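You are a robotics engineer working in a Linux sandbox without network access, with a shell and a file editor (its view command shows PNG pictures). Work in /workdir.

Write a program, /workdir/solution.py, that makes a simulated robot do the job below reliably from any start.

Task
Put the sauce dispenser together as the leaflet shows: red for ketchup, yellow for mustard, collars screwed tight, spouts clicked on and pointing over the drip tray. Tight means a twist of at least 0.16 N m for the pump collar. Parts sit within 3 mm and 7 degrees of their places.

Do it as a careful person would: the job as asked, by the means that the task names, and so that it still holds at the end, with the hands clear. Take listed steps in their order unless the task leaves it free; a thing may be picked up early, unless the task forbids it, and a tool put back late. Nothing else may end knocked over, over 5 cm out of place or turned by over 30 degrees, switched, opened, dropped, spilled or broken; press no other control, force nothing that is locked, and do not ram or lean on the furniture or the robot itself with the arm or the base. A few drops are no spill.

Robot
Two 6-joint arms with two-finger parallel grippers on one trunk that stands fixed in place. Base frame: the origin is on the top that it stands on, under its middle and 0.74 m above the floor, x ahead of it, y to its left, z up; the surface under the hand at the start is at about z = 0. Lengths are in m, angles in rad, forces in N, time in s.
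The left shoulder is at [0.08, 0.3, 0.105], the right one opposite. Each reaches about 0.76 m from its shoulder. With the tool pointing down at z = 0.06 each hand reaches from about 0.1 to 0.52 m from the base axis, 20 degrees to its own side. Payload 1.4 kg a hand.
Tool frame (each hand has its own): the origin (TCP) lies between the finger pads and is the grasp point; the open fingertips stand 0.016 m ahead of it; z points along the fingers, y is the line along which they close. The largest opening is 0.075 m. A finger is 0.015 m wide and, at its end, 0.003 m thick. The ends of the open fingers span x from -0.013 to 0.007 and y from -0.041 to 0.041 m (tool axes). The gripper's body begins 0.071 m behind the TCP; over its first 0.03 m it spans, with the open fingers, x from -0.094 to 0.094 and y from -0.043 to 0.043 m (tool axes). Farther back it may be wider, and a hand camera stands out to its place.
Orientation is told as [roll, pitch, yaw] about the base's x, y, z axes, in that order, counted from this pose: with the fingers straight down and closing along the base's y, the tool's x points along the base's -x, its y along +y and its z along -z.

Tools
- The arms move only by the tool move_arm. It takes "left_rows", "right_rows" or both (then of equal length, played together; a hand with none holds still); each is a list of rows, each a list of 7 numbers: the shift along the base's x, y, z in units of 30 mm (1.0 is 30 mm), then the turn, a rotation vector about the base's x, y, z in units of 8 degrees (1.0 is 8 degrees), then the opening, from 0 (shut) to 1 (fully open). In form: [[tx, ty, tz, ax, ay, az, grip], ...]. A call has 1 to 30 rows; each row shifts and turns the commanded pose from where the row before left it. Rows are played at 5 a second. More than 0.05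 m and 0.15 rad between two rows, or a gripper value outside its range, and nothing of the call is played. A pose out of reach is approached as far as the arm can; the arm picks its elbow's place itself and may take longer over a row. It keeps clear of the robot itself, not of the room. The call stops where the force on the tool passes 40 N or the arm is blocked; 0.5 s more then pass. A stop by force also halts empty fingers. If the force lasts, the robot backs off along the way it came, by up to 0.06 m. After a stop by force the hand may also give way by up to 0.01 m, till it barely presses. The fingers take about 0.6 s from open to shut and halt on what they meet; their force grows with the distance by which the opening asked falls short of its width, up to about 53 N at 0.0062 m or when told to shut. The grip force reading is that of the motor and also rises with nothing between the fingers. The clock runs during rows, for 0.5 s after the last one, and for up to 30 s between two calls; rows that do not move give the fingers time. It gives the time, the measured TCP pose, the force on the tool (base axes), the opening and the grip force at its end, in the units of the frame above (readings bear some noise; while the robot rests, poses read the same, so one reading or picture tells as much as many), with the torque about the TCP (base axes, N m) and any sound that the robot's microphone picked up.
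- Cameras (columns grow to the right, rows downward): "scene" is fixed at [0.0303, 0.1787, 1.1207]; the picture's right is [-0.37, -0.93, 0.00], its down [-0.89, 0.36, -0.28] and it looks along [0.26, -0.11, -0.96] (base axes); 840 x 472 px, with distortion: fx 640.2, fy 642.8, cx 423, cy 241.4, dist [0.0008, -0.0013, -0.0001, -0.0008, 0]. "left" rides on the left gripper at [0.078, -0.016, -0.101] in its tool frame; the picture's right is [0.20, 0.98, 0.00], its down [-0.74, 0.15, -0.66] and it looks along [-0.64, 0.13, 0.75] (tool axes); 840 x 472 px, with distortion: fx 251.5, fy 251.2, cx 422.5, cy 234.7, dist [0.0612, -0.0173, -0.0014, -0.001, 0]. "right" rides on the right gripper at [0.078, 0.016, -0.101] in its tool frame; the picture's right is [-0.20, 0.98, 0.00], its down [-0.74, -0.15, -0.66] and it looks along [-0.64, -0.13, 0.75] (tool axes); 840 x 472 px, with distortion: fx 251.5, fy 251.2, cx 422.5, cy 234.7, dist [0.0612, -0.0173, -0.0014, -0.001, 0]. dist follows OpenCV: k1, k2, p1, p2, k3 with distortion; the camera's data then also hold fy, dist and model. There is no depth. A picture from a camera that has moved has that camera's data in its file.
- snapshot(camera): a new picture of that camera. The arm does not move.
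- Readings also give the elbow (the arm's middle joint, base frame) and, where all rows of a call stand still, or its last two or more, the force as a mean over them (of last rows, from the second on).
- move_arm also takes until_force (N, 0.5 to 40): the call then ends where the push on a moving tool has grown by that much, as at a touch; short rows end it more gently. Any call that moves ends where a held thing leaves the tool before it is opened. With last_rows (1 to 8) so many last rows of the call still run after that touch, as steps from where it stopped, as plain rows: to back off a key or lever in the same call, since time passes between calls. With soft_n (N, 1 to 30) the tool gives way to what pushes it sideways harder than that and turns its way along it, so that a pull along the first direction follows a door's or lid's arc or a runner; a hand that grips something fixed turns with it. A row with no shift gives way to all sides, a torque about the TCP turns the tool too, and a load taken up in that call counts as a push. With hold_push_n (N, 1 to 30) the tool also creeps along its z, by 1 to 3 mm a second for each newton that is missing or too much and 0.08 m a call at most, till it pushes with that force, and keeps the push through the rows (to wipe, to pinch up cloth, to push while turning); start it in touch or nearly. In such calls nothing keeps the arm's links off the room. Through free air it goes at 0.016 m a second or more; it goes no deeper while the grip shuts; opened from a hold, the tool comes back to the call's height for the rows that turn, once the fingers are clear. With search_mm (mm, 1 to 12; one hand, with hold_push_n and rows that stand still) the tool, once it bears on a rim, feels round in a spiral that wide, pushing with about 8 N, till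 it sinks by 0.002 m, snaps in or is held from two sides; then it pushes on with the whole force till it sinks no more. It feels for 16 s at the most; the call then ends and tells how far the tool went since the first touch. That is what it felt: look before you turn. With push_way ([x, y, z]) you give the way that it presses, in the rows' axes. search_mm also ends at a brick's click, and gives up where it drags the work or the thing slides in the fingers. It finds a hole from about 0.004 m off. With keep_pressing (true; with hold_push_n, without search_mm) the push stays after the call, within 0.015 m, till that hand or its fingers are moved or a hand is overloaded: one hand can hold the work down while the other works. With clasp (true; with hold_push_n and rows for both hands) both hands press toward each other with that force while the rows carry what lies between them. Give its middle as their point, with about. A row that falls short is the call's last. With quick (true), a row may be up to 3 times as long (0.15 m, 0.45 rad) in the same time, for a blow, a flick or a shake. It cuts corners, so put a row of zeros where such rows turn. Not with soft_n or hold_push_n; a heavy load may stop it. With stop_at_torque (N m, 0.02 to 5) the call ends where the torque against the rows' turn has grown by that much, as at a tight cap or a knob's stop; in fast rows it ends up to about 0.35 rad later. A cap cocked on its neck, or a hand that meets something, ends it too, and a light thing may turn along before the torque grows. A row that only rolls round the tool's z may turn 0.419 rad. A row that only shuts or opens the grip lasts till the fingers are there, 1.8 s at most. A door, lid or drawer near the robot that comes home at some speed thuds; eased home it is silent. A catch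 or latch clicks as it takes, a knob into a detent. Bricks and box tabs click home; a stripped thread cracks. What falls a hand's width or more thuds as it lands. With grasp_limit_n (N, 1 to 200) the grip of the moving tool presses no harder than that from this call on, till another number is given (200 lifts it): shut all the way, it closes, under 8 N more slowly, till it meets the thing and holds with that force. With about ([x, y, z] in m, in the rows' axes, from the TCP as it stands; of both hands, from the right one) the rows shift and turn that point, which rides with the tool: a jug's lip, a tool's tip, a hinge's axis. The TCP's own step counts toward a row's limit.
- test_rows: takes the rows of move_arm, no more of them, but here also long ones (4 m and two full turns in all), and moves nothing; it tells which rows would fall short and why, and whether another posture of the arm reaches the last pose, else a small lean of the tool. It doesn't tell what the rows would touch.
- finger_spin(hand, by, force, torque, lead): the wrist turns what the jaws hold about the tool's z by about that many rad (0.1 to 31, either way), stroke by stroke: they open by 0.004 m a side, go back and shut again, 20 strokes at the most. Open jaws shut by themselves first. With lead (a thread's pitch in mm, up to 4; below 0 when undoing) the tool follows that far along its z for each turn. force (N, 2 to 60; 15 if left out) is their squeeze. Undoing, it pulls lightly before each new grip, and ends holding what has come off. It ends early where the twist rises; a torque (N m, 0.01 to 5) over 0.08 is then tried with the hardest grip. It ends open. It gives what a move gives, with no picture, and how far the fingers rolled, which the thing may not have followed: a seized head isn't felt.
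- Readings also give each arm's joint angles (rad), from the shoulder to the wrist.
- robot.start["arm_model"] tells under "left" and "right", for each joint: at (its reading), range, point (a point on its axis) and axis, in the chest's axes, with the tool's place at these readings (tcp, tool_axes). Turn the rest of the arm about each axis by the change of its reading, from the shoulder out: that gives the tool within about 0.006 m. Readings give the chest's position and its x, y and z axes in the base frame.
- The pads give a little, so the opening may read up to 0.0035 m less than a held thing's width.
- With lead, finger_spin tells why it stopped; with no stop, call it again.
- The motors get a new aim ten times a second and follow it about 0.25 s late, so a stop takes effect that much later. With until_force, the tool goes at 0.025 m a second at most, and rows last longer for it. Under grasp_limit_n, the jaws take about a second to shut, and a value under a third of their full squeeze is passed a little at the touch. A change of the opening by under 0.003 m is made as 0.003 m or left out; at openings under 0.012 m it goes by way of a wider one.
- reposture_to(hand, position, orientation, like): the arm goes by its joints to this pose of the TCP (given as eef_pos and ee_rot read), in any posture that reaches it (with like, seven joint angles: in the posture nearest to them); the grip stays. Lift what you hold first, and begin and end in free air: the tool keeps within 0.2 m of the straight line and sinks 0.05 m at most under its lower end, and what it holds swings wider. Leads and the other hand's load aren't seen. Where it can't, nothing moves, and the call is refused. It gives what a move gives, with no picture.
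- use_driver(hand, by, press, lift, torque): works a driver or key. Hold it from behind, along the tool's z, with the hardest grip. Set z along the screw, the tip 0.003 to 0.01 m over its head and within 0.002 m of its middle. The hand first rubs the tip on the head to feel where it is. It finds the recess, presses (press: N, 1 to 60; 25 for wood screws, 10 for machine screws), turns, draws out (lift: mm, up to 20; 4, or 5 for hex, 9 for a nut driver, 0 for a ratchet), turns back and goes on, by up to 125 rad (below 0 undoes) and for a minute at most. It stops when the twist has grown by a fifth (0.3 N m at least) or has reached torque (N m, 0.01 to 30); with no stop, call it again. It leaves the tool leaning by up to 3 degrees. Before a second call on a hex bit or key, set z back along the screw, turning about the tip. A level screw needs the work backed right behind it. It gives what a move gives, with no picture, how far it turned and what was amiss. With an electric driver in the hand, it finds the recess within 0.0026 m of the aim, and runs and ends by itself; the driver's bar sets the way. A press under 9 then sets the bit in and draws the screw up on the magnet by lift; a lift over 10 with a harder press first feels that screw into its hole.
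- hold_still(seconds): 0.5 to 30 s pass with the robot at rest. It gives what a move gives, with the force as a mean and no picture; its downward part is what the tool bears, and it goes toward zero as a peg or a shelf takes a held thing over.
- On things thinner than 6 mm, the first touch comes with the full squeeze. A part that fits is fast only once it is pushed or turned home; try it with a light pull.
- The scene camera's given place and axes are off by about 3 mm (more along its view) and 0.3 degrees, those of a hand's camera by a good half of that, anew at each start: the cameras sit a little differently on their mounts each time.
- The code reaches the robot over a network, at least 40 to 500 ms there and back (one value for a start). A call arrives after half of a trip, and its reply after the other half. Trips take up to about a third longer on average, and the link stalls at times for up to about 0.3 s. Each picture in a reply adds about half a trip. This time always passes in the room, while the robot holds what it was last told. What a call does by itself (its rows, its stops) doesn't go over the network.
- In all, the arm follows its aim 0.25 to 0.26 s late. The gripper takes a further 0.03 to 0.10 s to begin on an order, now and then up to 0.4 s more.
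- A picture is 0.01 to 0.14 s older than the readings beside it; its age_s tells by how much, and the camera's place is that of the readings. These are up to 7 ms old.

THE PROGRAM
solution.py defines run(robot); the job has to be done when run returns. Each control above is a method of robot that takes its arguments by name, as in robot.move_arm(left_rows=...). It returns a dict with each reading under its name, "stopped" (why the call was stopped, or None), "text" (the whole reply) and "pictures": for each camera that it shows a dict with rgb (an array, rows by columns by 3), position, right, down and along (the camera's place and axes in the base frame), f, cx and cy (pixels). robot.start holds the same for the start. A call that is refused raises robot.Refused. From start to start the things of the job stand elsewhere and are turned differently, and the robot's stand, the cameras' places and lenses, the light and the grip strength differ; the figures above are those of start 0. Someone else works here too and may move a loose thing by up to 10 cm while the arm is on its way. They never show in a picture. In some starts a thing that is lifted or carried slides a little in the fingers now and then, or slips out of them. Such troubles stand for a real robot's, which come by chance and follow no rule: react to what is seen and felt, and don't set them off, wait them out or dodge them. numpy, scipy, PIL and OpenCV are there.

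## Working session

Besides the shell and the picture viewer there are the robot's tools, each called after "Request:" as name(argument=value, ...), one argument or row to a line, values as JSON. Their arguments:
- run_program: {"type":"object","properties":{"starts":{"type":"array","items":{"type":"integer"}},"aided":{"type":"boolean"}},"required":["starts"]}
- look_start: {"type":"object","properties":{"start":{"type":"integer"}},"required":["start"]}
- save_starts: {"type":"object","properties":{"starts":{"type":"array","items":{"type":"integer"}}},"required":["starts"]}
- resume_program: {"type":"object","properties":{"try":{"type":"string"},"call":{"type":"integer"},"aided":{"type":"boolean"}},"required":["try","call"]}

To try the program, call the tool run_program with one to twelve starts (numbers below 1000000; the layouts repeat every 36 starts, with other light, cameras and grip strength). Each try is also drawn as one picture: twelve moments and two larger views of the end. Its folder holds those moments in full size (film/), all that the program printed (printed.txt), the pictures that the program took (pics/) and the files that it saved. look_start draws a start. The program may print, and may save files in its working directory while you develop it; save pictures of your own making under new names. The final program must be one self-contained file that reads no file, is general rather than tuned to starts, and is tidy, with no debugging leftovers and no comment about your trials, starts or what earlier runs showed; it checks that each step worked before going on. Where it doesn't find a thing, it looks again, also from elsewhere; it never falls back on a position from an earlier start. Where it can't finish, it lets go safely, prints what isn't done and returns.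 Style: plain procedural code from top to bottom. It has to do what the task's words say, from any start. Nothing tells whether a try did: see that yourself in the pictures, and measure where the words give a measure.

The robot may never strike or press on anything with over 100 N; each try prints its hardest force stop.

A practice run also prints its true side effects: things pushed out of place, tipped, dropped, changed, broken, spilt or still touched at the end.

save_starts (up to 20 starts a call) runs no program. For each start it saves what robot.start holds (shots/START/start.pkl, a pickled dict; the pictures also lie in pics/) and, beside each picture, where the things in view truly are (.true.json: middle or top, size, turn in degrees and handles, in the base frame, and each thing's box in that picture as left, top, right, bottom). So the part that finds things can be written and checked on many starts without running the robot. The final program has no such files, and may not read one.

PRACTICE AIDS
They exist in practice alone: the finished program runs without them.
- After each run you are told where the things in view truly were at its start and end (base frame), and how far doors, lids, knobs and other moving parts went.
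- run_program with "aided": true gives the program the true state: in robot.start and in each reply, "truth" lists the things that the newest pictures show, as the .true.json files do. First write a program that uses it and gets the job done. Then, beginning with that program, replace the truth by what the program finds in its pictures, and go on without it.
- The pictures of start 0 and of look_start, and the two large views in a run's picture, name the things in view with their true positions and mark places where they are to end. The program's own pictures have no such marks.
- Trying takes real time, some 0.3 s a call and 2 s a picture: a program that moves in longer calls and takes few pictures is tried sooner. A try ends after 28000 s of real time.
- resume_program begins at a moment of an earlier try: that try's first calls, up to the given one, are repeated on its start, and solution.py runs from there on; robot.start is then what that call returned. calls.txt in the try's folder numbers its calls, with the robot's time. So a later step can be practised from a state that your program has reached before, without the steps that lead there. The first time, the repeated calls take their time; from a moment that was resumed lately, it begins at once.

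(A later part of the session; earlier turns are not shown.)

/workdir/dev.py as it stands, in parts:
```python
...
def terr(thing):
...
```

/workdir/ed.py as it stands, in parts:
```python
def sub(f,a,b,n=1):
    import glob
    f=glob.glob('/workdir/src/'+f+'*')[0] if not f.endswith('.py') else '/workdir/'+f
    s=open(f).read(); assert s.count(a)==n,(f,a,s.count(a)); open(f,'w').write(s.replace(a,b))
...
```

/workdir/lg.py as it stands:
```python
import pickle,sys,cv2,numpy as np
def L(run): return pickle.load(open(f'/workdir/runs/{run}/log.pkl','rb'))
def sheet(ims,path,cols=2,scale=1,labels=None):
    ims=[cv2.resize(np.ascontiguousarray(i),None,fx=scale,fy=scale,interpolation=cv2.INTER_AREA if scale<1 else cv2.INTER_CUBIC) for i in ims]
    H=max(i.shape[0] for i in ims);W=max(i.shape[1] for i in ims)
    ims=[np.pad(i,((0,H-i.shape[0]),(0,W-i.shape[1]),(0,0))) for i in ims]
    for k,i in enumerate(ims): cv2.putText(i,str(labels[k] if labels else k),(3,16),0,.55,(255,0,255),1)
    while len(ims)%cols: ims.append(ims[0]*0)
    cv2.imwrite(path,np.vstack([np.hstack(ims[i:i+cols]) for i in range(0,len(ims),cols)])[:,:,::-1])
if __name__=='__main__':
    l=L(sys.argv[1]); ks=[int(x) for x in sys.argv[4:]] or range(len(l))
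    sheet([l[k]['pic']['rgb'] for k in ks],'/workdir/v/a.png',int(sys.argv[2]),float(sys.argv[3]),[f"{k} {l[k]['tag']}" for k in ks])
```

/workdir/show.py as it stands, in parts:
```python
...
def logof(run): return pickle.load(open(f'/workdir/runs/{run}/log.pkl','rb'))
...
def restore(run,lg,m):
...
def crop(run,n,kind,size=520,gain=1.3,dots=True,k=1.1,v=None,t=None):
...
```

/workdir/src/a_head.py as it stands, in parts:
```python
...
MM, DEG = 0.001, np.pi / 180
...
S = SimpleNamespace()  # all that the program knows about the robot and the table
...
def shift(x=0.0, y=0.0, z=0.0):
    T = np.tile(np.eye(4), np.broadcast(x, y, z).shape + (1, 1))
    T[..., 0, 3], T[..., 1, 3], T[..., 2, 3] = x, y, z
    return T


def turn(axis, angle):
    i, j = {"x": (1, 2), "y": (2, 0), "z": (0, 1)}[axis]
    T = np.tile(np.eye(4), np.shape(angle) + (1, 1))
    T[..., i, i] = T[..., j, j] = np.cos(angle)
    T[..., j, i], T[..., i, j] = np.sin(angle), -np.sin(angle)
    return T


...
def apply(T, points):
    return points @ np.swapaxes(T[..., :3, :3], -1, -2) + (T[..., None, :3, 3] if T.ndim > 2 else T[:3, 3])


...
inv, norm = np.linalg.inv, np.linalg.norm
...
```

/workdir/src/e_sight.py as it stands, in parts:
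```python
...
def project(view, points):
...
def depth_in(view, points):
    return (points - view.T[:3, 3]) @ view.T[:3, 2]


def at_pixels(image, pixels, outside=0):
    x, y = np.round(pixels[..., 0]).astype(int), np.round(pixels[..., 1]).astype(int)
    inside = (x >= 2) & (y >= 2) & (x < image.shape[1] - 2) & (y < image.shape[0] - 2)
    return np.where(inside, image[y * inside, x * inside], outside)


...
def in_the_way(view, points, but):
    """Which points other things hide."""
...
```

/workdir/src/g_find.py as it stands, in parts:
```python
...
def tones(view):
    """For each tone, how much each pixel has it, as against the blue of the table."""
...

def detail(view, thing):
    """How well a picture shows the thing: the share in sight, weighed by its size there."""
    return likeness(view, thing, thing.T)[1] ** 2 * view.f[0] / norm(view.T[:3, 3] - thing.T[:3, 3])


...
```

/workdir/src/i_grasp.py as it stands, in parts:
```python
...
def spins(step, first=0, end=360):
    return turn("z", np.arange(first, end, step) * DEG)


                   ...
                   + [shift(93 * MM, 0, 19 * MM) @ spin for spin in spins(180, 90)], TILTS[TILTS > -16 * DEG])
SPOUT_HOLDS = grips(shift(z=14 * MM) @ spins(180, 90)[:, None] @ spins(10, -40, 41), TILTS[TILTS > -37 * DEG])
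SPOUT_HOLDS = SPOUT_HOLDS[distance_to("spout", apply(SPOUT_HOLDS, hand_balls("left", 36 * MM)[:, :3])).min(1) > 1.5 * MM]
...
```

```bash
cd /workdir && cat ed.py show.py cp.py dev.py build.py st.sh lv.sh; ls runs | tail -20; df -h . | tail -1
```

```text
def sub(f,a,b,n=1):
    import glob
    f=glob.glob('/workdir/src/'+f+'*')[0] if not f.endswith('.py') else '/workdir/'+f
    s=open(f).read(); assert s.count(a)==n,(f,a,s.count(a)); open(f,'w').write(s.replace(a,b))
def cut(f,a,b,new):
    """Replaces from a up to (not including) b; b None: to the end."""
    import glob
    f=glob.glob('/workdir/src/'+f+'*')[0] if not f.endswith('.py') else '/workdir/'+f
    s=open(f).read(); assert s.count(a)==1,(f,a,s.count(a)); i=s.index(a); j=len(s) if b is None else s.index(b,i+1)
    open(f,'w').write(s[:i]+new+s[j:])
"""show.py RUN [-s scale] [-c cols] [-z x0,y0,x1,y1] [-r] idx...   (no idx: list)"""
import sys,pickle,glob,argparse
import build
from lg import sheet
exec(compile(build.source(True),'sol','exec'))
def logof(run): return pickle.load(open(f'/workdir/runs/{run}/log.pkl','rb'))
import functools,os
@functools.lru_cache(None)
def files_of(run):
    fs=sorted((f for f in glob.glob(f'/workdir/runs/{run}/pics/*.png') if int(os.path.basename(f).split('_')[0])>0),key=lambda f:int(os.path.basename(f).split('_')[0]))
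    ns=[p['rgb'] for c in logof(run)['calls'][1:] if isinstance(c[2],dict) for p in (c[2].get('pictures') or {}).values()]
    return dict(zip(ns[::-1],fs[::-1]))
def rgb_of(run,n,cam): return cv2.imread(files_of(run)[n] if n else f'/workdir/runs/{run}/pics/000_{cam}.png')[:,:,::-1].copy()
class RS:
    def __init__(s,start): s.start=start
def restore(run,lg,m):
    begin(RS(lg.get('first') or lg['calls'][0][2]))
    S.missing=[]; D.truth=m['truth']
    S.things,S.q,S.opening,S.calibration=m['things'],dict(m['q']),m['opening'],m['calibration']
    vars(S).update(m.get('extra',{}))
    S.dispenser=next((t for t in S.things if t.kind=='dispenser'),None)
    rgb=rgb_of(run,m['n'],m['camera'])
    v=SimpleNamespace(camera=m['camera'],T=m['T'],f=m['f'],centre=m['centre'],dist=m['dist'],rgb=rgb,tones=None,n=m['n'],image=cv2.GaussianBlur(rgb.astype(np.float32),(0,0),.6))
    v.q=S.q.get(m['camera']); v.robot=np.unpackbits(m['robot']).reshape(rgb.shape[:2])>0 if 'robot' in m else robot_mask(v)
    return v
def overlay(v,sc=1,robot=True,dots=True,gain=1.0):
    im=cv2.resize(np.clip(v.rgb*gain,0,255).astype(np.uint8),None,fx=sc,fy=sc,interpolation=cv2.INTER_CUBIC)
    if robot:
        cs,_=cv2.findContours(cv2.resize(v.robot.astype(np.uint8),None,fx=sc,fy=sc,interpolation=0),cv2.RETR_LIST,cv2.CHAIN_APPROX_NONE); cv2.drawContours(im,cs,-1,(255,0,255),1)
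    for t in S.things if dots else []:
        e=edge_terms(v,t,t.T[:3,3],2)
        if e:
            for u in e.pixels: cv2.circle(im,tuple(np.round((u+.5)*sc-.5).astype(int)),0 if sc<2.5 else 1,(0,255,0) if t.state!='held' else (0,255,255),-1)
    return im
def crop(run,n,kind,size=520,gain=1.3,dots=True,k=1.1,v=None,t=None):
    if v is None:
        lg=logof(run); m=[m for m in lg['views'] if m['n']==n][-1]; v=restore(run,lg,m)
    if t is None: t=min((t for t in S.things if t.kind==kind),key=lambda t:norm(middle_of(t)-apply(v.T,np.array([0,0,.13]))))
    p=middle_of(t); d=(p-v.T[:3,3])@v.T[:3,2]; u=project(v,p); sc=size/2/(RADIUS[t.kind]/d*v.f[0]*k)
    im=cv2.warpAffine(np.clip(v.rgb*float(gain),0,255).astype(np.uint8),np.array([[sc,0,size/2-sc*u[0]],[0,sc,size/2-sc*u[1]]]),(size,size),flags=cv2.INTER_CUBIC)
    for t in S.things if dots else []:
        e=edge_terms(v,t,t.T[:3,3],2)
        for w in e.pixels if e else []: cv2.circle(im,tuple(np.round((w-u)*sc+size/2).astype(int)),1,(0,255,0),-1)
    return im
if __name__=='__main__':
    ap=argparse.ArgumentParser();ap.add_argument('run');ap.add_argument('idx',nargs='*',type=int);ap.add_argument('-s',type=float,default=1);ap.add_argument('-c',type=int,default=2)
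    ap.add_argument('-z');ap.add_argument('-r',action='store_true');ap.add_argument('-p',action='store_true');ap.add_argument('-g',type=float,default=1.0);a=ap.parse_args()
    lg=logof(a.run)
    if not a.idx: print(' '.join(f"{m['n']}:{m['tag']}" for m in lg['views'])); sys.exit()
    ims=[];labels=[]
    for n in a.idx:
        m=[m for m in lg['views'] if m['n']==n][-1]
        im=overlay(restore(a.run,lg,m),a.s,a.r,not a.p,a.g)
        if a.z: x0,y0,x1,y1=[int(int(x)*a.s) for x in a.z.split(',')]; im=im[y0:y1,x0:x1]
        ims.append(im);labels.append(f"{n} {m['tag']}")
    sheet(ims,'/workdir/v/a.png',a.c,1,labels)
from show import *
def at(run,n=None,upto=None):
    """State at checkpoint n (last if None), with readings of call upto."""
    lg=logof(run); pts=lg['points']; p=pts[-1] if n is None else [p for p in pts if p[0]==n][0]
    vars(S).update(p[2]); set_room(np.unpackbits(p[2]['room']).reshape(MAP_SIZE)>0)
    calls=[c for c in lg['calls'] if isinstance(c[2],dict)]
    n0=first_n(run); take_readings([c for c in calls[:(upto or p[0])-n0+1] if 'left_ee_rot' in c[2]][-1][2]); S.robot=None
    return lg,p[1]
def first_n(run):
    lg=logof(run); calls=[c for c in lg['calls'] if isinstance(c[2],dict)]
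    for i,c in enumerate(calls):
        if c[0]=='snapshot': return list(c[2]['pictures'].values())[0]['rgb']-i
def roomimg(sc=4):
    h=(S.room==0).sum(2); im=cv2.applyColorMap((h*7).astype(np.uint8),cv2.COLORMAP_JET)[:,:,::-1].copy(); im[h==0]=255
    im=cv2.resize(im[::-1,::-1],None,fx=sc,fy=sc,interpolation=0)
    px=lambda p:(int((0.9-p[1])/CELL*sc-sc/2),int((1.0-p[0])/CELL*sc-sc/2))
    for t in S.things:
        cv2.polylines(im,[cv2.convexHull(np.array([px(p) for p in apply(t.T,POINTS[t.kind])]))],True,(0,0,0),1)
    for hd in SIDE:
        c,r=arm_balls(hd,S.q[hd],hand_balls(hd,S.opening[hd]))
        for a,b in zip(c,r): cv2.circle(im,px(a),int(b/CELL*sc),(255,0,255),1)
    return im
def trace(run,hand,a,b):
    lg=logof(run); calls=[c for c in lg['calls'] if isinstance(c[2],dict)]; n0=first_n(run); q0=None
    for n in range(a,b+1):
        c=calls[n-n0]
        if hand+'_ee_rot' not in c[2]: print(n,c[0]); continue
        q=solve_joints(hand,read_pose(c[2],hand))
        print(n,c[0][:4],((q-q0)*1e3).round(0) if q0 is not None else q,np.round(np.multiply(c[2][hand+'_eef_pos'],1e3),1),c[2][hand+'_force'],c[2][hand+'_torque'],c[2]['stopped'] or ''); q0=q


# ================================================================ DEV
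import sys as _sys, pickle as _pickle, copy as _copy, time as _time, traceback as _tb, os as _os
np.set_printoptions(precision=3, suppress=True, linewidth=200)
D = SimpleNamespace(held='', bear='', sunk=[], points=[], cands=[], found=lambda t, f: log('  found', t.kind, t.colour, np.round(sorted([x[0] for x in f])[::-1][:4], 2), t.T[:2, 3], 'err', terr(t)), calls=[], truth={}, out=None, views=[], n=0, t0=_time.process_time())
KIND = {'sauce dispenser': 'dispenser', 'drip tray': 'tray', 'pump barrel': 'barrel', 'valve ball': 'ball', 'pump spring': 'spring',
        'pump plunger': 'plunger', 'pump collar': 'collar', 'pump spout': 'spout', 'ball rest': 'rest'}


def log(*a):
    print(f"[{D.n} {getattr(S, 'reply', {}).get('time', 0):.0f}s]", *a, file=D.out or _sys.stdout, flush=True)


class Rec:
    def __init__(self, robot):
        self.r, self.start, self.Refused = robot, robot.start, robot.Refused
        D.calls.append(('start', {}, robot.start))
        D.truth = robot.start.get('truth')

    def __getattr__(self, name):
        def call(**kw):
            try:
                r = getattr(self.r, name)(**kw)
            except self.Refused as e:
                log('REFUSED', name, e); D.calls.append((name, kw, str(e)))
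                raise
            D.n += 1
            std = ('time', 'left_', 'right_', 'chest', 'stops so far', 'left joints', 'right joints', 'truth')
            note = ' | '.join(l for l in r['text'].split('\n') if not l.startswith(std))
            if name != 'snapshot' and (note or r['stopped']):
                log('  NOTE', name, r['stopped'], note[:400])
            if r.get('truth') and name == 'snapshot':
                D.truth = r['truth']
            slim = dict(r)
            if r.get('pictures'):
                slim['pictures'] = {c: {k: (v if k != 'rgb' else D.n) for k, v in p.items()} for c, p in r['pictures'].items()}
            D.calls.append((name, kw, slim))
            return r
        return call


def true_things(truth=None):
    out = []
    for t in truth or D.truth or []:
        if t['name'] in KIND:
            k = KIND[t['name']]
            T = shift(*t['centre'][:2], t['foot_top_z'][0]) @ turn('z', t['yaw'] * DEG)
            out.append((k, T @ shift(y=0.035) if k == 'spout' else T, t))
    return out


def truth_of(thing):
    c = [(norm(np.array(t['centre']) - middle_of(thing)), T, t) for k, T, t in true_things() if k == thing.kind]
    return min(c, key=lambda x: x[0])[2] if c else None


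def brief(t):
    return t and (t['name'], t['centre'], t['yaw'], t['tilt'], t['foot_top_z'])


def mark(tag, view):
    """Keeps the program's belief at a picture, for drawing it later."""
    D.views.append(dict(tag=tag, n=view.n, camera=view.camera, T=view.T.copy(), f=view.f, centre=view.centre, dist=view.dist,
                        things=_copy.deepcopy(S.things), q=dict(S.q), opening=dict(S.opening), calibration=dict(S.calibration),
                        robot=np.packbits(view.robot), truth=D.truth, grip=dict(S.grip), held={h: bool(t) for h, t in S.held.items()},
                        extra={k: _copy.deepcopy(getattr(S, k)) for k in ('scene_error', 'slack')}))


def terr(thing):
    t = truth_of(thing)
    if not t:
        return None
    e = (middle_of(thing) - t['centre']) / MM
    if thing.kind in HEADINGS:
        period = 360 if thing.kind in ('spout', 'dispenser') else 180
        e = np.r_[e, (heading(thing.T) / DEG - t['yaw'] + period / 2) % period - period / 2]
    return e.round(1)


def rel_err(thing):
    e, d = terr(thing), terr(S.dispenser)
    return None if e is None or d is None else ((e[:3] - d[:3]).round(1), truth_of(thing)['tilt'])


def checkpoint(steps):
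    state = {k: v for k, v in vars(S).items() if k not in ('robot', 'reply')}
    state['room'] = np.packbits(S.room == 0)
    D.points.append((D.n, list(steps), _copy.deepcopy(state)))
    dump()


def dump():
    _pickle.dump(dict(calls=D.calls, views=D.views, points=D.points, first=getattr(D, 'first', None)), open('log.pkl', 'wb'))


_run = run


def run(robot):
    D.out = open('dbg.txt', 'w')
    robot = Rec(robot)
    try:
        if RESUME:
            resumed(robot, *RESUME)
        else:
            _run(robot)
    except Exception:
        log(_tb.format_exc())
        print(_tb.format_exc()[-600:])
    log('cpu', round(_time.process_time() - D.t0), 'rss', __import__('resource').getrusage(0).ru_maxrss // 1000)
    dump()


def resume(robot, run, n):
    """Takes up the state that an earlier try had at its checkpoint at call n."""
    lg = _pickle.load(open(f'/workdir/runs/{run}/log.pkl', 'rb'))
    D.first = lg.get('first') or lg['calls'][0][2]
    _, steps, state = [p for p in lg['points'] if p[0] == n][0]
    S.failed = []
    vars(S).update(state)
    set_room(np.unpackbits(state['room']).reshape(MAP_SIZE) > 0)
    D.n, S.robot = n, robot
    take_readings(robot.start)
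    return steps


def resumed(robot, run, n, then=None):
    steps = resume(robot, run, n)
    if then:
        return globals()[then](steps)
    while steps and carry_out(*steps[0]):
        steps.pop(0)
        checkpoint(steps)
    for hand in SIDE:
        park(hand)
    print('left', steps)
"""build.py final | dev [RUN CALL [function in exp.py]]"""
import sys,glob
def source(dev,resume=None):
    s=''.join(open(f).read() for f in sorted(glob.glob('/workdir/src/*.py')))
    if not dev: return ''.join(l for l in s.splitlines(True) if '#DEV' not in l)
    return s+open('/workdir/dev.py').read()+f'\nRESUME = {resume!r}\n'+(open('/workdir/exp.py').read() if resume and len(resume)>2 else '')
if __name__=='__main__':
    a=sys.argv[2:]
    s=source(sys.argv[1]=='dev',(a[0],int(a[1]),*a[2:]) if a else None); compile(s,'solution.py','exec')
    open('/workdir/solution.py','w').write(s); print(len(s.splitlines()),'lines')
#!/bin/bash
# st.sh RUNPREFIX : one line per start
for d in runs/$1_*; do
  echo "$(basename $d) $(tail -n1 $d/dbg.txt | cut -c1-40) done $(grep -c DONE $d/dbg.txt) | $(grep 'SETBACK\|Error' $d/dbg.txt | sed -E 's/^\[([0-9]+) [0-9]+s\] SETBACK (the )?/\1 /' | cut -c1-42 | head -${2:-8} | tr '\n' ';')"
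done
#!/bin/bash
# lv.sh RUN FROM TO [exclude pattern]
awk -v a=$2 -v b=$3 '{n=substr($1,2)+0; if(n>=a&&n<=b) print}' runs/$1/dbg.txt | grep -v "None stops so far\|${4:-  found}" | sed -E 's/array//g; s/ +/ /g; s/pump //' | cut -c1-190
021_start5
021_start6
021_start8
021_start9
022_start1
022_start10
022_start2
022_start21
022_start5
022_start6
022_start8
022_start9
023_start10
023_start17
023_start2
023_start25
023_start3
023_start5
023_start7
023_start9
/dev/vda        252G  5.1G   77G   7% /
```

```bash
cd /workdir && for s in 17 25; do echo == $s; grep -n "PICK spout" runs/023_start$s/dbg.txt | head; n=$(grep "PICK spout" runs/023_start$s/dbg.txt | head -1 | sed -E 's/^\[([0-9]+).*/\1/'); ./lv.sh 023_start$s $n 9999 "found\|press\|NOTE" | cut -c1-170 | tail -45; python3 show.py 023_start$s | tr ' ' '\n' | tail -14 | tr '\n' ' '; done
```

```text
== 17
239:[859 1435s] PICK spout left 1.59 tilt 30 30 at [0.268 0.202] to [0.39  0.094 0.164] 
258:[902 1492s] PICK spout right 4.17 tilt 15 15 at [ 0.518 -0.096] to [ 0.24 -0.16  0.  ] 
264:[932 1549s] PICK spout right 1.43 tilt 30 30 at [ 0.236 -0.163] to [ 0.39  -0.026  0.164] 
268:[943 1565s] PICK spout left 1.62 tilt 33 33 at [ 0.26  -0.148] to [ 0.39  -0.026  0.164] 
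[877 1462s] lifted 32.3 held 0.27 0.70 [-0.273 0.938 0.033 0.049 -0.527 -0.515] err [-0.6 4.7 -0.1 -0.4]
[879 1466s] refit dispenser [0.64 0.69 0.53 0.59 0.69]
[879 1466s] rod [0.033 0.145]
[879 1466s] high bear 0.69 [ 0.628 2.954 -0.423 0.347 -0.03 0.077] held 0.68 0.69 [ 0.078 0.281 -0.233 0.007 0.086 0.139] rel (([ 0.9, -1. , 1.1]), 1) aim [0. 0. 0.]
[886 1474s] lined 1 3 1.1 bear 0.69 [ 0.587 3.31 -0.524 0.278 -0.056 0.042] held 0.67 0.70 [ 0.089 0.311 -0.246 0.024 0.047 0.082] rel (([ 0.6, -0.6, 1.3]), 2)
[891 1480s] sunk True [199.9, 196.7, 194.2, 191.5] [ 0.604 -1.435 -6.466] [ 1.22 -1.303 -6.466]
[892 1481s] lowered [-0.05 -0.076 1.34 ] [0.5, -0.7, 1.3]
[901 1492s] seated 0.73 [-0.512 -0.063 0.679 0.012 -0.677 0.517] bear 0.77 [0.217 2.633 0.173 0.162 0.107 0.068] ('spout', [0.355, 0.09, 0.178], -89.0, 0, [0.163, 0.193])
[901 1492s] DONE spout red
[902 1492s] PICK spout right 4.17 tilt 15 15 at [ 0.518 -0.096] to [ 0.24 -0.16 0. ] 
[907 1513s] loose spout 0.61 0.73 [-0.384 -1.01 0. ] err [-0.9 3.8 0. -0.8]
[910 1516s] loose spout 0.62 0.75 [-2.266 1.827 0. ] err [-3. 5.7 0. -0.5]
[915 1522s] miss [ 0.125 0.795 -0.545]
[918 1526s] lifted 32.4 held 0.26 0.67 [-0.125 2.278 -0.407 0.834 0.033 0.021] err [ 8.2 10.3 -0.7 18.5]
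[929 1546s] set down [27.9, 25.6, 23.9, 23.3, 23.3] [ 0.236 -0.163 0.001]
[932 1549s] PICK spout right 1.43 tilt 30 30 at [ 0.236 -0.163] to [ 0.39 -0.026 0.164] 
[935 1555s] loose spout 0.34 0.55 [ 2.469 -1.385 0. ] err [-10.7 -9.7 -0. 26. ]
[940 1561s] loose spout 0.27 0.34 [20.833 16.339 0. ] err [-22. -19.6 1. 46.2]
[940 1561s] SETBACK the spout has been moved
[943 1565s] PICK spout left 1.62 tilt 33 33 at [ 0.26 -0.148] to [ 0.39 -0.026 0.164] 
[948 1578s] loose spout 0.35 0.42 [ 3.951 -1.15 0. ] err [-18. -19.6 -0. 45.8]
[952 1582s] loose spout 0.27 0.44 [-1.061 0.147 0. ] err [-19. -19.3 -0. 45.5]
[959 1591s] miss [-0.495 -0.347 0.867]
[962 1594s] refit spout [0.24 0.19 0.17 0.24 0.22 0.23 0.2 0.22 0.23]
[962 1594s] refit spout [0.28 0.2 0.24 0.23 0.15 0.26 0.22 0.14 0.23]
[962 1594s] slid? 0.24 0.28 [ 0.22 0.117 0.172 -0.461 -0.231 0.346]
[962 1594s] refit spout [0.32 0.2 0.24 0.17 0.25 0.23 0.25 0.23 0.24]
[962 1594s] slid? 0.28 0.32 [ 0.324 0.233 -0.006 -0.136 -0.031 0.411]
[962 1594s] lifted 32.8 held 0.19 0.24 [ 0.195 0.129 0.623 -0.627 -0.352 0.086] err [-20.6 -19.5 0.3 45.3]
[964 1599s] refit spout [0.41 0.26 0.16 0.17 0.23 0.21 0.12 0.28 0.11]
[964 1599s] slid? 0.22 0.41 [-0.173 0.728 -0.592 0.505 0.731 1.134]
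[964 1599s] refit spout [0.38 0.13 0.28 0.23 0.28 0.28 0.19 0.25 0.27]
[964 1599s] rod [-0.132 0.496]
[964 1599s] high bear 0.70 [-0.095 0.001 0.221 -0.146 0.136 0.058] held 0.22 0.41 [ 0.054 0.492 -0.541 0.505 0.731 1.134] rel (([-10. , -27.7, 0.1]), 1) aim [0. 0. 0.]
[967 1602s] refit dispenser [0.65 0.64 0.58 0.56 0.61 0.63]
[967 1602s] refit spout [0.37 0.24 0.18 0.27 0.28 0.25 0.11 0.17 0.22]
[970 1606s] refit spout [0.34 0.31 0.25 0.32 0.28 0.29 0.24 0.23 0.24]
[972 1608s] refit spout [0.33 0.26 0.23 0.29 0.24 0.27 0.22 0.21 0.29]
[972 1608s] lined 2 3 1.0 bear 0.67 [-1.024 -0.707 0.162 -0.053 0.124 -0.022] held 0.36 0.33 [ 0.016 0.333 0.012 -0.179 -0.238 -0.065] rel (([-10.5, -27.1, -0.3]), 1)
[977 1614s] sunk True [197.2, 193.0, 192.7, 186.8] [ 1.829 -0.2 -9.063] [ 0.953 -0.503 -9.063]
[978 1616s] lowered [0.316 0.262 0.537] [0.7, -0.8, 1.1]
[987 1627s] refit spout [0.46 0.33 0.29 0.45 0.48 0.47 0.34 0.36 0.49]
[987 1627s] seated 0.46 [-0.143 1.015 -0.058 -0.893 0.621 0.949] bear 0.75 [-1.455 -0.99 0.514 -0.075 0.153 -0.002] ('spout', [0.367, -0.001, 0.177], -140.0, 1, [0.161, 0
[987 1627s] DONE spout yellow
[988 1632s] cpu 66 rss 467
879:high 886:hover 901:seated 907:loose 910:loose 918:held 935:loose 940:loose 948:loose 952:loose 962:held 964:high 972:hover 987:seated == 25
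226:[830 1320s] PICK spout left 4.81 tilt 39 39 at [0.59  0.011] to [0.482 0.142 0.164] 
233:[842 1339s] PICK spout left 5.85 tilt 42 42 at [0.588 0.009] to [0.482 0.142 0.164] 
287:[888 1395s] PICK spout right 4.69 tilt 9 9 at [0.475 0.01 ] to [ 0.16 -0.08  0.  ] 
323:[922 1458s] PICK spout left 1.33 tilt 24 24 at [ 0.159 -0.082] to [0.397 0.057 0.164] 
[830 1320s] PICK spout left 4.81 tilt 39 39 at [0.59 0.011] to [0.482 0.142 0.164] 
[833 1328s] loose spout 0.69 0.69 [-2.054 -1.993 0. ] err [ 0.8 -3.3 -0. 0.3]
[838 1335s] SETBACK the hand can't get to the spout
[842 1339s] PICK spout left 5.85 tilt 42 42 at [0.588 0.009] to [0.482 0.142 0.164] 
[845 1343s] loose spout 0.68 0.75 [-1.783 -1.195 0. ] err [-1. -4.5 -0. 0.4]
[854 1354s] loose spout 0.52 0.74 [ 0.487 -0.12 0. ] err [-1.1 -5.4 -0. 2. ]
[855 1356s] miss [-0.601 -0.429 0.818]
[858 1359s] lifted 32.3 held 0.49 0.71 [-0.842 0.567 -0.231 0.134 0.353 -0.825] err [-1.2 -4.5 0.1 1.2]
[860 1364s] rod [-0.22 0.942]
[860 1364s] high bear 0.72 [-1.612 1.339 0.14 0.082 0.164 0.092] held 0.65 0.73 [-0.03 0.353 -0.041 0.025 -0.117 -0.513] rel (([-0.5, -2.1, -0.5]), 1) aim [0. 0. 0.]
[863 1367s] slid? 0.66 0.78 [-0.067 0.299 -0.032 0.04 -0.098 -0.6 ]
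[875 1380s] lined 3 8 1.0 bear 0.71 [-1.663 0.234 0.099 0.045 0.162 0.001] held 0.72 0.71 [ 0.133 0.175 -0.039 0.018 -0.202 -0.302] rel (([-0.9, -2. , -0.1]), 1)
[877 1382s] sunk True [188.4] [ 1.01 -0.699 -6.022] [ 1.476 -0.221 -6.022]
[878 1384s] lowered [ 0.423 -0.485 0.582] [0.3, -0.6, 1.3]
[887 1395s] seated 0.75 [-0.013 0.364 0.298 0.28 -0.184 -0.422] bear 0.80 [-2.225 -0.756 -0.053 0.019 0.225 0.018] ('spout', [0.457, 0.167, 0.178], -137.0, 0, [0.163, 0.1
[887 1395s] DONE spout red
[888 1395s] PICK spout right 4.69 tilt 9 9 at [0.475 0.01 ] to [ 0.16 -0.08 0. ] 
[893 1418s] loose spout 0.53 0.72 [-5.416 1.762 0. ] err [-4.9 3.4 0. 0.6]
[897 1422s] loose spout 0.51 0.81 [-2.091 1.304 0. ] err [-5. 3.4 0. -0.3]
[904 1431s] miss [ 0.229 0.069 -1.319]
[907 1435s] lifted 33.1 held 0.47 0.70 [-0.514 -0.466 -0.066 -0.485 -0.123 0.471] err [ 2.1 7.5 -0.9 12.2]
[909 1442s] slid? 0.56 0.69 [ 0.16 -0.015 -0.323 -0.407 0.49 0.078]
[919 1454s] set down [27.8, 24.6, 23.9, 23.8, 23.7] [ 0.159 -0.082 0.001]
[922 1458s] PICK spout left 1.33 tilt 24 24 at [ 0.159 -0.082] to [0.397 0.057 0.164] 
[927 1470s] loose spout 0.37 0.46 [ 2.92 -5.516 0. ] err [-10.5 -5.6 -0. 19.4]
[931 1476s] loose spout 0.31 0.49 [-1.815 2.086 0. ] err [-13.3 -3.6 -0. 21.1]
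[933 1479s] miss [ 0.071 0.373 -0.422]
[936 1482s] refit spout [0.44 0.48 0.48 0.37 0.38 0.37 0.39 0.31 0.43]
[936 1482s] refit spout [0.45 0.35 0.46 0.41 0.4 0.4 0.47 0.42 0.47]
[936 1482s] lifted 33.1 held 0.30 0.44 [ 0.761 0.258 0.808 -0.56 -0.19 0.524] err [-13.4 -2.5 0.6 20.4]
[938 1487s] rod [0.376 0.539]
[938 1487s] high bear 0.70 [-0.733 0.167 1.072 -0.375 -0.018 -0.132] held 0.50 0.52 [ 0.43 0.076 -0.173 0.037 0.022 -0.104] rel (([-9.2, -9.7, 0. ]), 0) aim [0. 0. 0.]
[946 1495s] refit spout [0.48 0.41 0.56 0.5 0.44 0.42 0.51 0.53 0.34]
[946 1495s] lined 1 4 1.0 bear 0.67 [-0.696 0.279 1.18 -0.337 0.029 -0.1 ] held 0.47 0.56 [-0.036 0.89 0.596 1.732 1.935 -9.309] rel (([-9.5, -9.4, -0.1]), 0)
[952 1503s] sunk False [198.4, 197.7, 195.4, 195.4, 195.2] [-1.301 0.732 -0.286] [-0.101 0.483 -0.286]
[954 1505s] refit spout [0.5 0.44 0.44 0.43 0.52 0.43 0.49 0.56 0.4 ]
[954 1505s] high bear 0.70 [-0.85 0.24 1.1 -0.385 -0.006 -0.164] held 0.48 0.56 [ -0.825 1.686 0.863 0.167 0.127 -10.855] rel (([-9.8, -9.2, -0.6]), 1) aim [ 0.377 -0.722
[959 1510s] lined 1 2 0.8 bear 0.69 [-0.813 -0.022 1.144 -0.303 -0.023 -0.134] held 0.50 0.57 [ 0.607 -0.042 -0.276 0.075 0.066 0.348] rel (([-8.9, -9.1, -0.3]), 0)
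[965 1517s] sunk True [200.1, 198.5, 198.0, 191.1, 188.8] [ 1.753 -1.363 -7.904] [ 2.033 -1.428 -7.904]
[966 1519s] lowered [-0.906 -0.043 0.104] [1.9, -1.9, 2.7]
[976 1530s] refit spout [0.52 0.51 0.48 0.33 0.38 0.5 0.48 0.52 0.51]
[976 1530s] seated 0.52 [-0.449 0.594 -1.112 -0.327 0.004 0.014] bear 0.78 [-1.388 -0.366 1.59 -0.234 0.118 -0.214] ('spout', [0.38, 0.09, 0.177], -156.0, 2, [0.16, 0.194
[976 1530s] DONE spout yellow
[977 1536s] cpu 65 rss 466
858:held 860:high 875:hover 887:seated 893:loose 897:loose 907:held 927:loose 931:loose 936:held 938:high 946:hover 959:hover 976:seated 
```

```bash
cd /workdir && cat > t.py <<'E'
from show import *
ims=[];L=[]
for run,ns in (('023_start17',(910,918,935,962,987,901)),('023_start25',(907,927,936,976,887,858))):
    for n in ns:
        ims.append(crop(run,n,'spout',400,k=1.6));L.append(f'{run[-2:]} {n}')
sheet(ims,'/workdir/v/a.png',4,1,L)
E
python3 t.py
```

```text
(no output)
```

View /workdir/v/a.png

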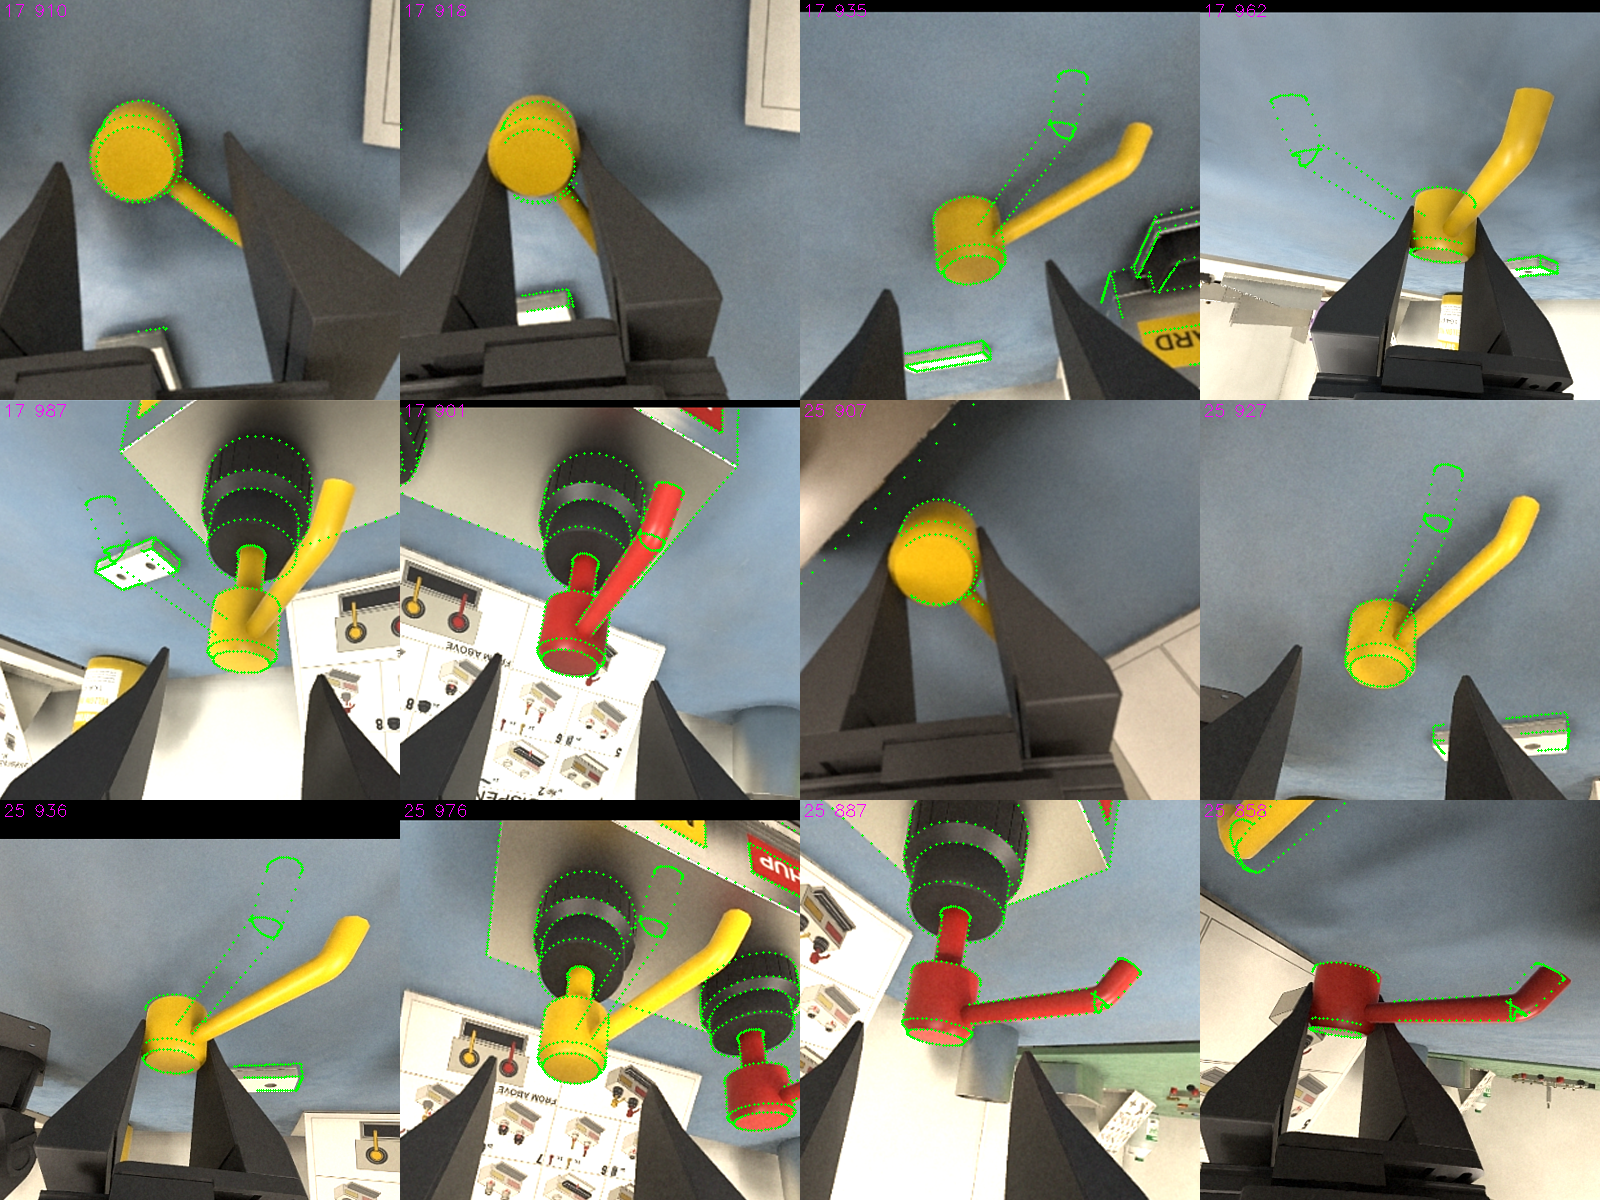

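```bash
cd /workdir && cp -r src old/src_023 && cat > e.py <<'E'
from ed import *
sub('g','''def detail(view, thing):''','''def find_nozzle(view, spout):
    """Turns the spout about its cap to where the picture has its nozzle, or else hides it. Gives the share of it that shows."""
    angles = np.arange(-180, 180) * DEG
    points = apply(spout.T @ turn("z", angles), np.linspace([0, -24 * MM, 19.5 * MM], [0, -72 * MM, 19.5 * MM], 17))
    aside = np.cross(points[:, -1:] - points[:, :1], points - view.T[:3, 3])
    aside *= 8 * MM / norm(aside, axis=2, keepdims=True)
    middle, *sides = (at_pixels(tones(view)[spout.colour], project(view, points + k * aside)) for k in (0, -1, 1))
    in_sight = ~at_pixels(view.robot, project(view, points), True) & ~in_the_way(view, points.reshape(-1, 3), spout).reshape(middle.shape)
    shows = (middle - np.maximum(*sides)) * in_sight
    merit = ndimage.gaussian_filter1d((shows - 0.4 * in_sight).mean(1), 1.5, mode="wrap")
    best = np.argmax(merit - 0.1 * np.minimum(abs(angles), 1))
    spout.T = spout.T @ turn("z", angles[best])
    return shows[best].mean()


def detail(view, thing):''')
sub('i','''shift(z=14 * MM) @ spins(180, 90)[:, None] @ spins(10, -40, 41)''','''shift(z=14 * MM) @ np.r_[spins(10, 50, 131), spins(10, 250, 291)]''')
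E
python3 e.py && cat > t.py <<'E'
from show import *
import glob,os
rows=[]
for d in sorted(glob.glob('runs/02[23]_*')):
    run=os.path.basename(d); lg=logof(run)
    for m in lg['views']:
        if m['tag'] not in('loose','held','high','hover','seated'): continue
        v=restore(run,lg,m)
        sp=[t for t in S.things if t.kind=='spout']
        if not sp: continue
        t=min(sp,key=lambda t:norm(t.T[:3,3]-apply(v.T,np.array([0,0,.13]))))
        if norm(t.T[:3,3]-v.T[:3,3])>.2 or depth_in(v,t.T[:3,3])<.08 or abs(project(v,t.T[:3,3])[0]-420)>90: continue
        e0=terr(t); T0=t.T; s=find_nozzle(v,t); e1=terr(t)
        if e0 is None: continue
        print(run,m['n'],m['tag'],t.colour,'before',e0[3],'after',e1[3],'share',round(s,2), '   <<<' if abs(e1[3])>3 else '')
E
python3 t.py | awk '{print}' > v/o.txt; wc -l v/o.txt; grep -c '<<<' v/o.txt; grep '<<<\|start17\|start25' v/o.txt
```

```text
146 v/o.txt
18
022_start1 776 held red before -0.2 after -14.2 share 0.05    <<<
022_start1 778 high red before -0.6 after -151.6 share 0.53    <<<
022_start1 781 hover red before -0.6 after -151.6 share 0.53    <<<
022_start1 809 held yellow before -0.4 after -34.4 share 0.06    <<<
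022_start21 878 hover red before 0.4 after 143.5 share 0.06    <<<
022_start21 907 held yellow before 8.5 after -3.5 share 0.18    <<<
023_start10 817 loose yellow before 0.8 after -3.2 share 0.59    <<<
023_start10 821 held yellow before 0.8 after 6.8 share 0.19    <<<
023_start10 823 high yellow before -3.1 after 4.9 share 0.41    <<<
023_start10 844 hover yellow before -0.6 after 4.4 share 0.41    <<<
023_start17 864 loose red before 0.1 after 0.1 share 0.76 
023_start17 867 loose red before 0.0 after 0.0 share 0.71 
023_start17 877 held red before 0.2 after -0.8 share 0.71 
023_start17 879 high red before -0.1 after -0.1 share 0.71 
023_start17 886 hover red before -0.1 after -0.1 share 0.71 
023_start17 901 seated red before -0.4 after -1.4 share 0.54 
023_start17 907 loose yellow before -0.8 after -1.8 share 0.53 
023_start17 910 loose yellow before -0.5 after -1.5 share 0.65 
023_start17 918 held yellow before 18.5 after -1.5 share 0.35 
023_start17 935 loose yellow before 26.0 after 1.0 share 1.0 
023_start17 940 loose yellow before 46.2 after 11.2 share 0.88    <<<
023_start17 948 loose yellow before 45.8 after 0.8 share 0.71 
023_start17 952 loose yellow before 45.5 after 0.5 share 0.58 
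023_start17 962 held yellow before 44.5 after -1.5 share 0.59 
023_start17 964 high yellow before 50.4 after -0.6 share 0.64 
023_start17 972 hover yellow before 50.3 after -0.7 share 0.61 
023_start17 987 seated yellow before 51.1 after -0.9 share 0.65 
023_start25 833 loose red before 0.3 after -0.7 share 1.0 
023_start25 845 loose red before 0.4 after -0.6 share 1.0 
023_start25 854 loose red before 2.0 after 1.0 share 0.71 
023_start25 858 held red before 2.0 after -7.0 share 0.88    <<<
023_start25 860 high red before 1.5 after -1.5 share 0.88 
023_start25 875 hover red before 1.0 after 0.0 share 0.88 
023_start25 887 seated red before 1.6 after 0.6 share 1.0 
023_start25 893 loose yellow before 0.6 after -0.4 share 0.71 
023_start25 897 loose yellow before -0.3 after -1.3 share 0.59 
023_start25 907 held yellow before 11.7 after -5.3 share 0.29    <<<
023_start25 927 loose yellow before 19.4 after -0.6 share 0.87 
023_start25 931 loose yellow before 21.1 after 2.1 share 0.88 
023_start25 936 held yellow before 19.9 after 0.9 share 0.88 
023_start25 938 high yellow before 21.0 after 1.0 share 0.88 
023_start25 946 hover yellow before 21.0 after 1.0 share 0.88 
023_start25 959 hover yellow before 21.0 after 1.0 share 0.88 
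023_start25 976 seated yellow before 21.0 after 2.0 share 0.88 
023_start5 241 loose yellow before 0.2 after -163.8 share 0.74    <<<
023_start9 809 loose yellow before 0.5 after 3.5 share 1.0    <<<
023_start9 813 loose yellow before 0.5 after 9.5 share 0.66    <<<
023_start9 821 held yellow before 0.4 after -12.6 share 0.48    <<<
023_start9 848 seated yellow before -0.1 after 5.9 share 0.85    <<<
```

```bash
cd /workdir && cat > t.py <<'E'
from show import *
ims=[];L=[]
for run,ns in (('022_start1',(776,778,809)),('022_start21',(878,)),('023_start25',(858,)),('023_start9',(813,821,848)),('023_start10',(821,823)),('023_start5',(241,))):
    for n in ns:
        lg=logof(run); m=[m for m in lg['views'] if m['n']==n][-1]; v=restore(run,lg,m)
        t=min((t for t in S.things if t.kind=='spout'),key=lambda t:norm(t.T[:3,3]-apply(v.T,np.array([0,0,.13]))))
        im=crop(run,n,'spout',400,k=1.6,v=v,t=t); ims.append(im);L.append(f'{run[-2:]} {n}')
sheet(ims,'/workdir/v/a.png',4,1,L)
E
python3 t.py
```

```text
(no output)
```

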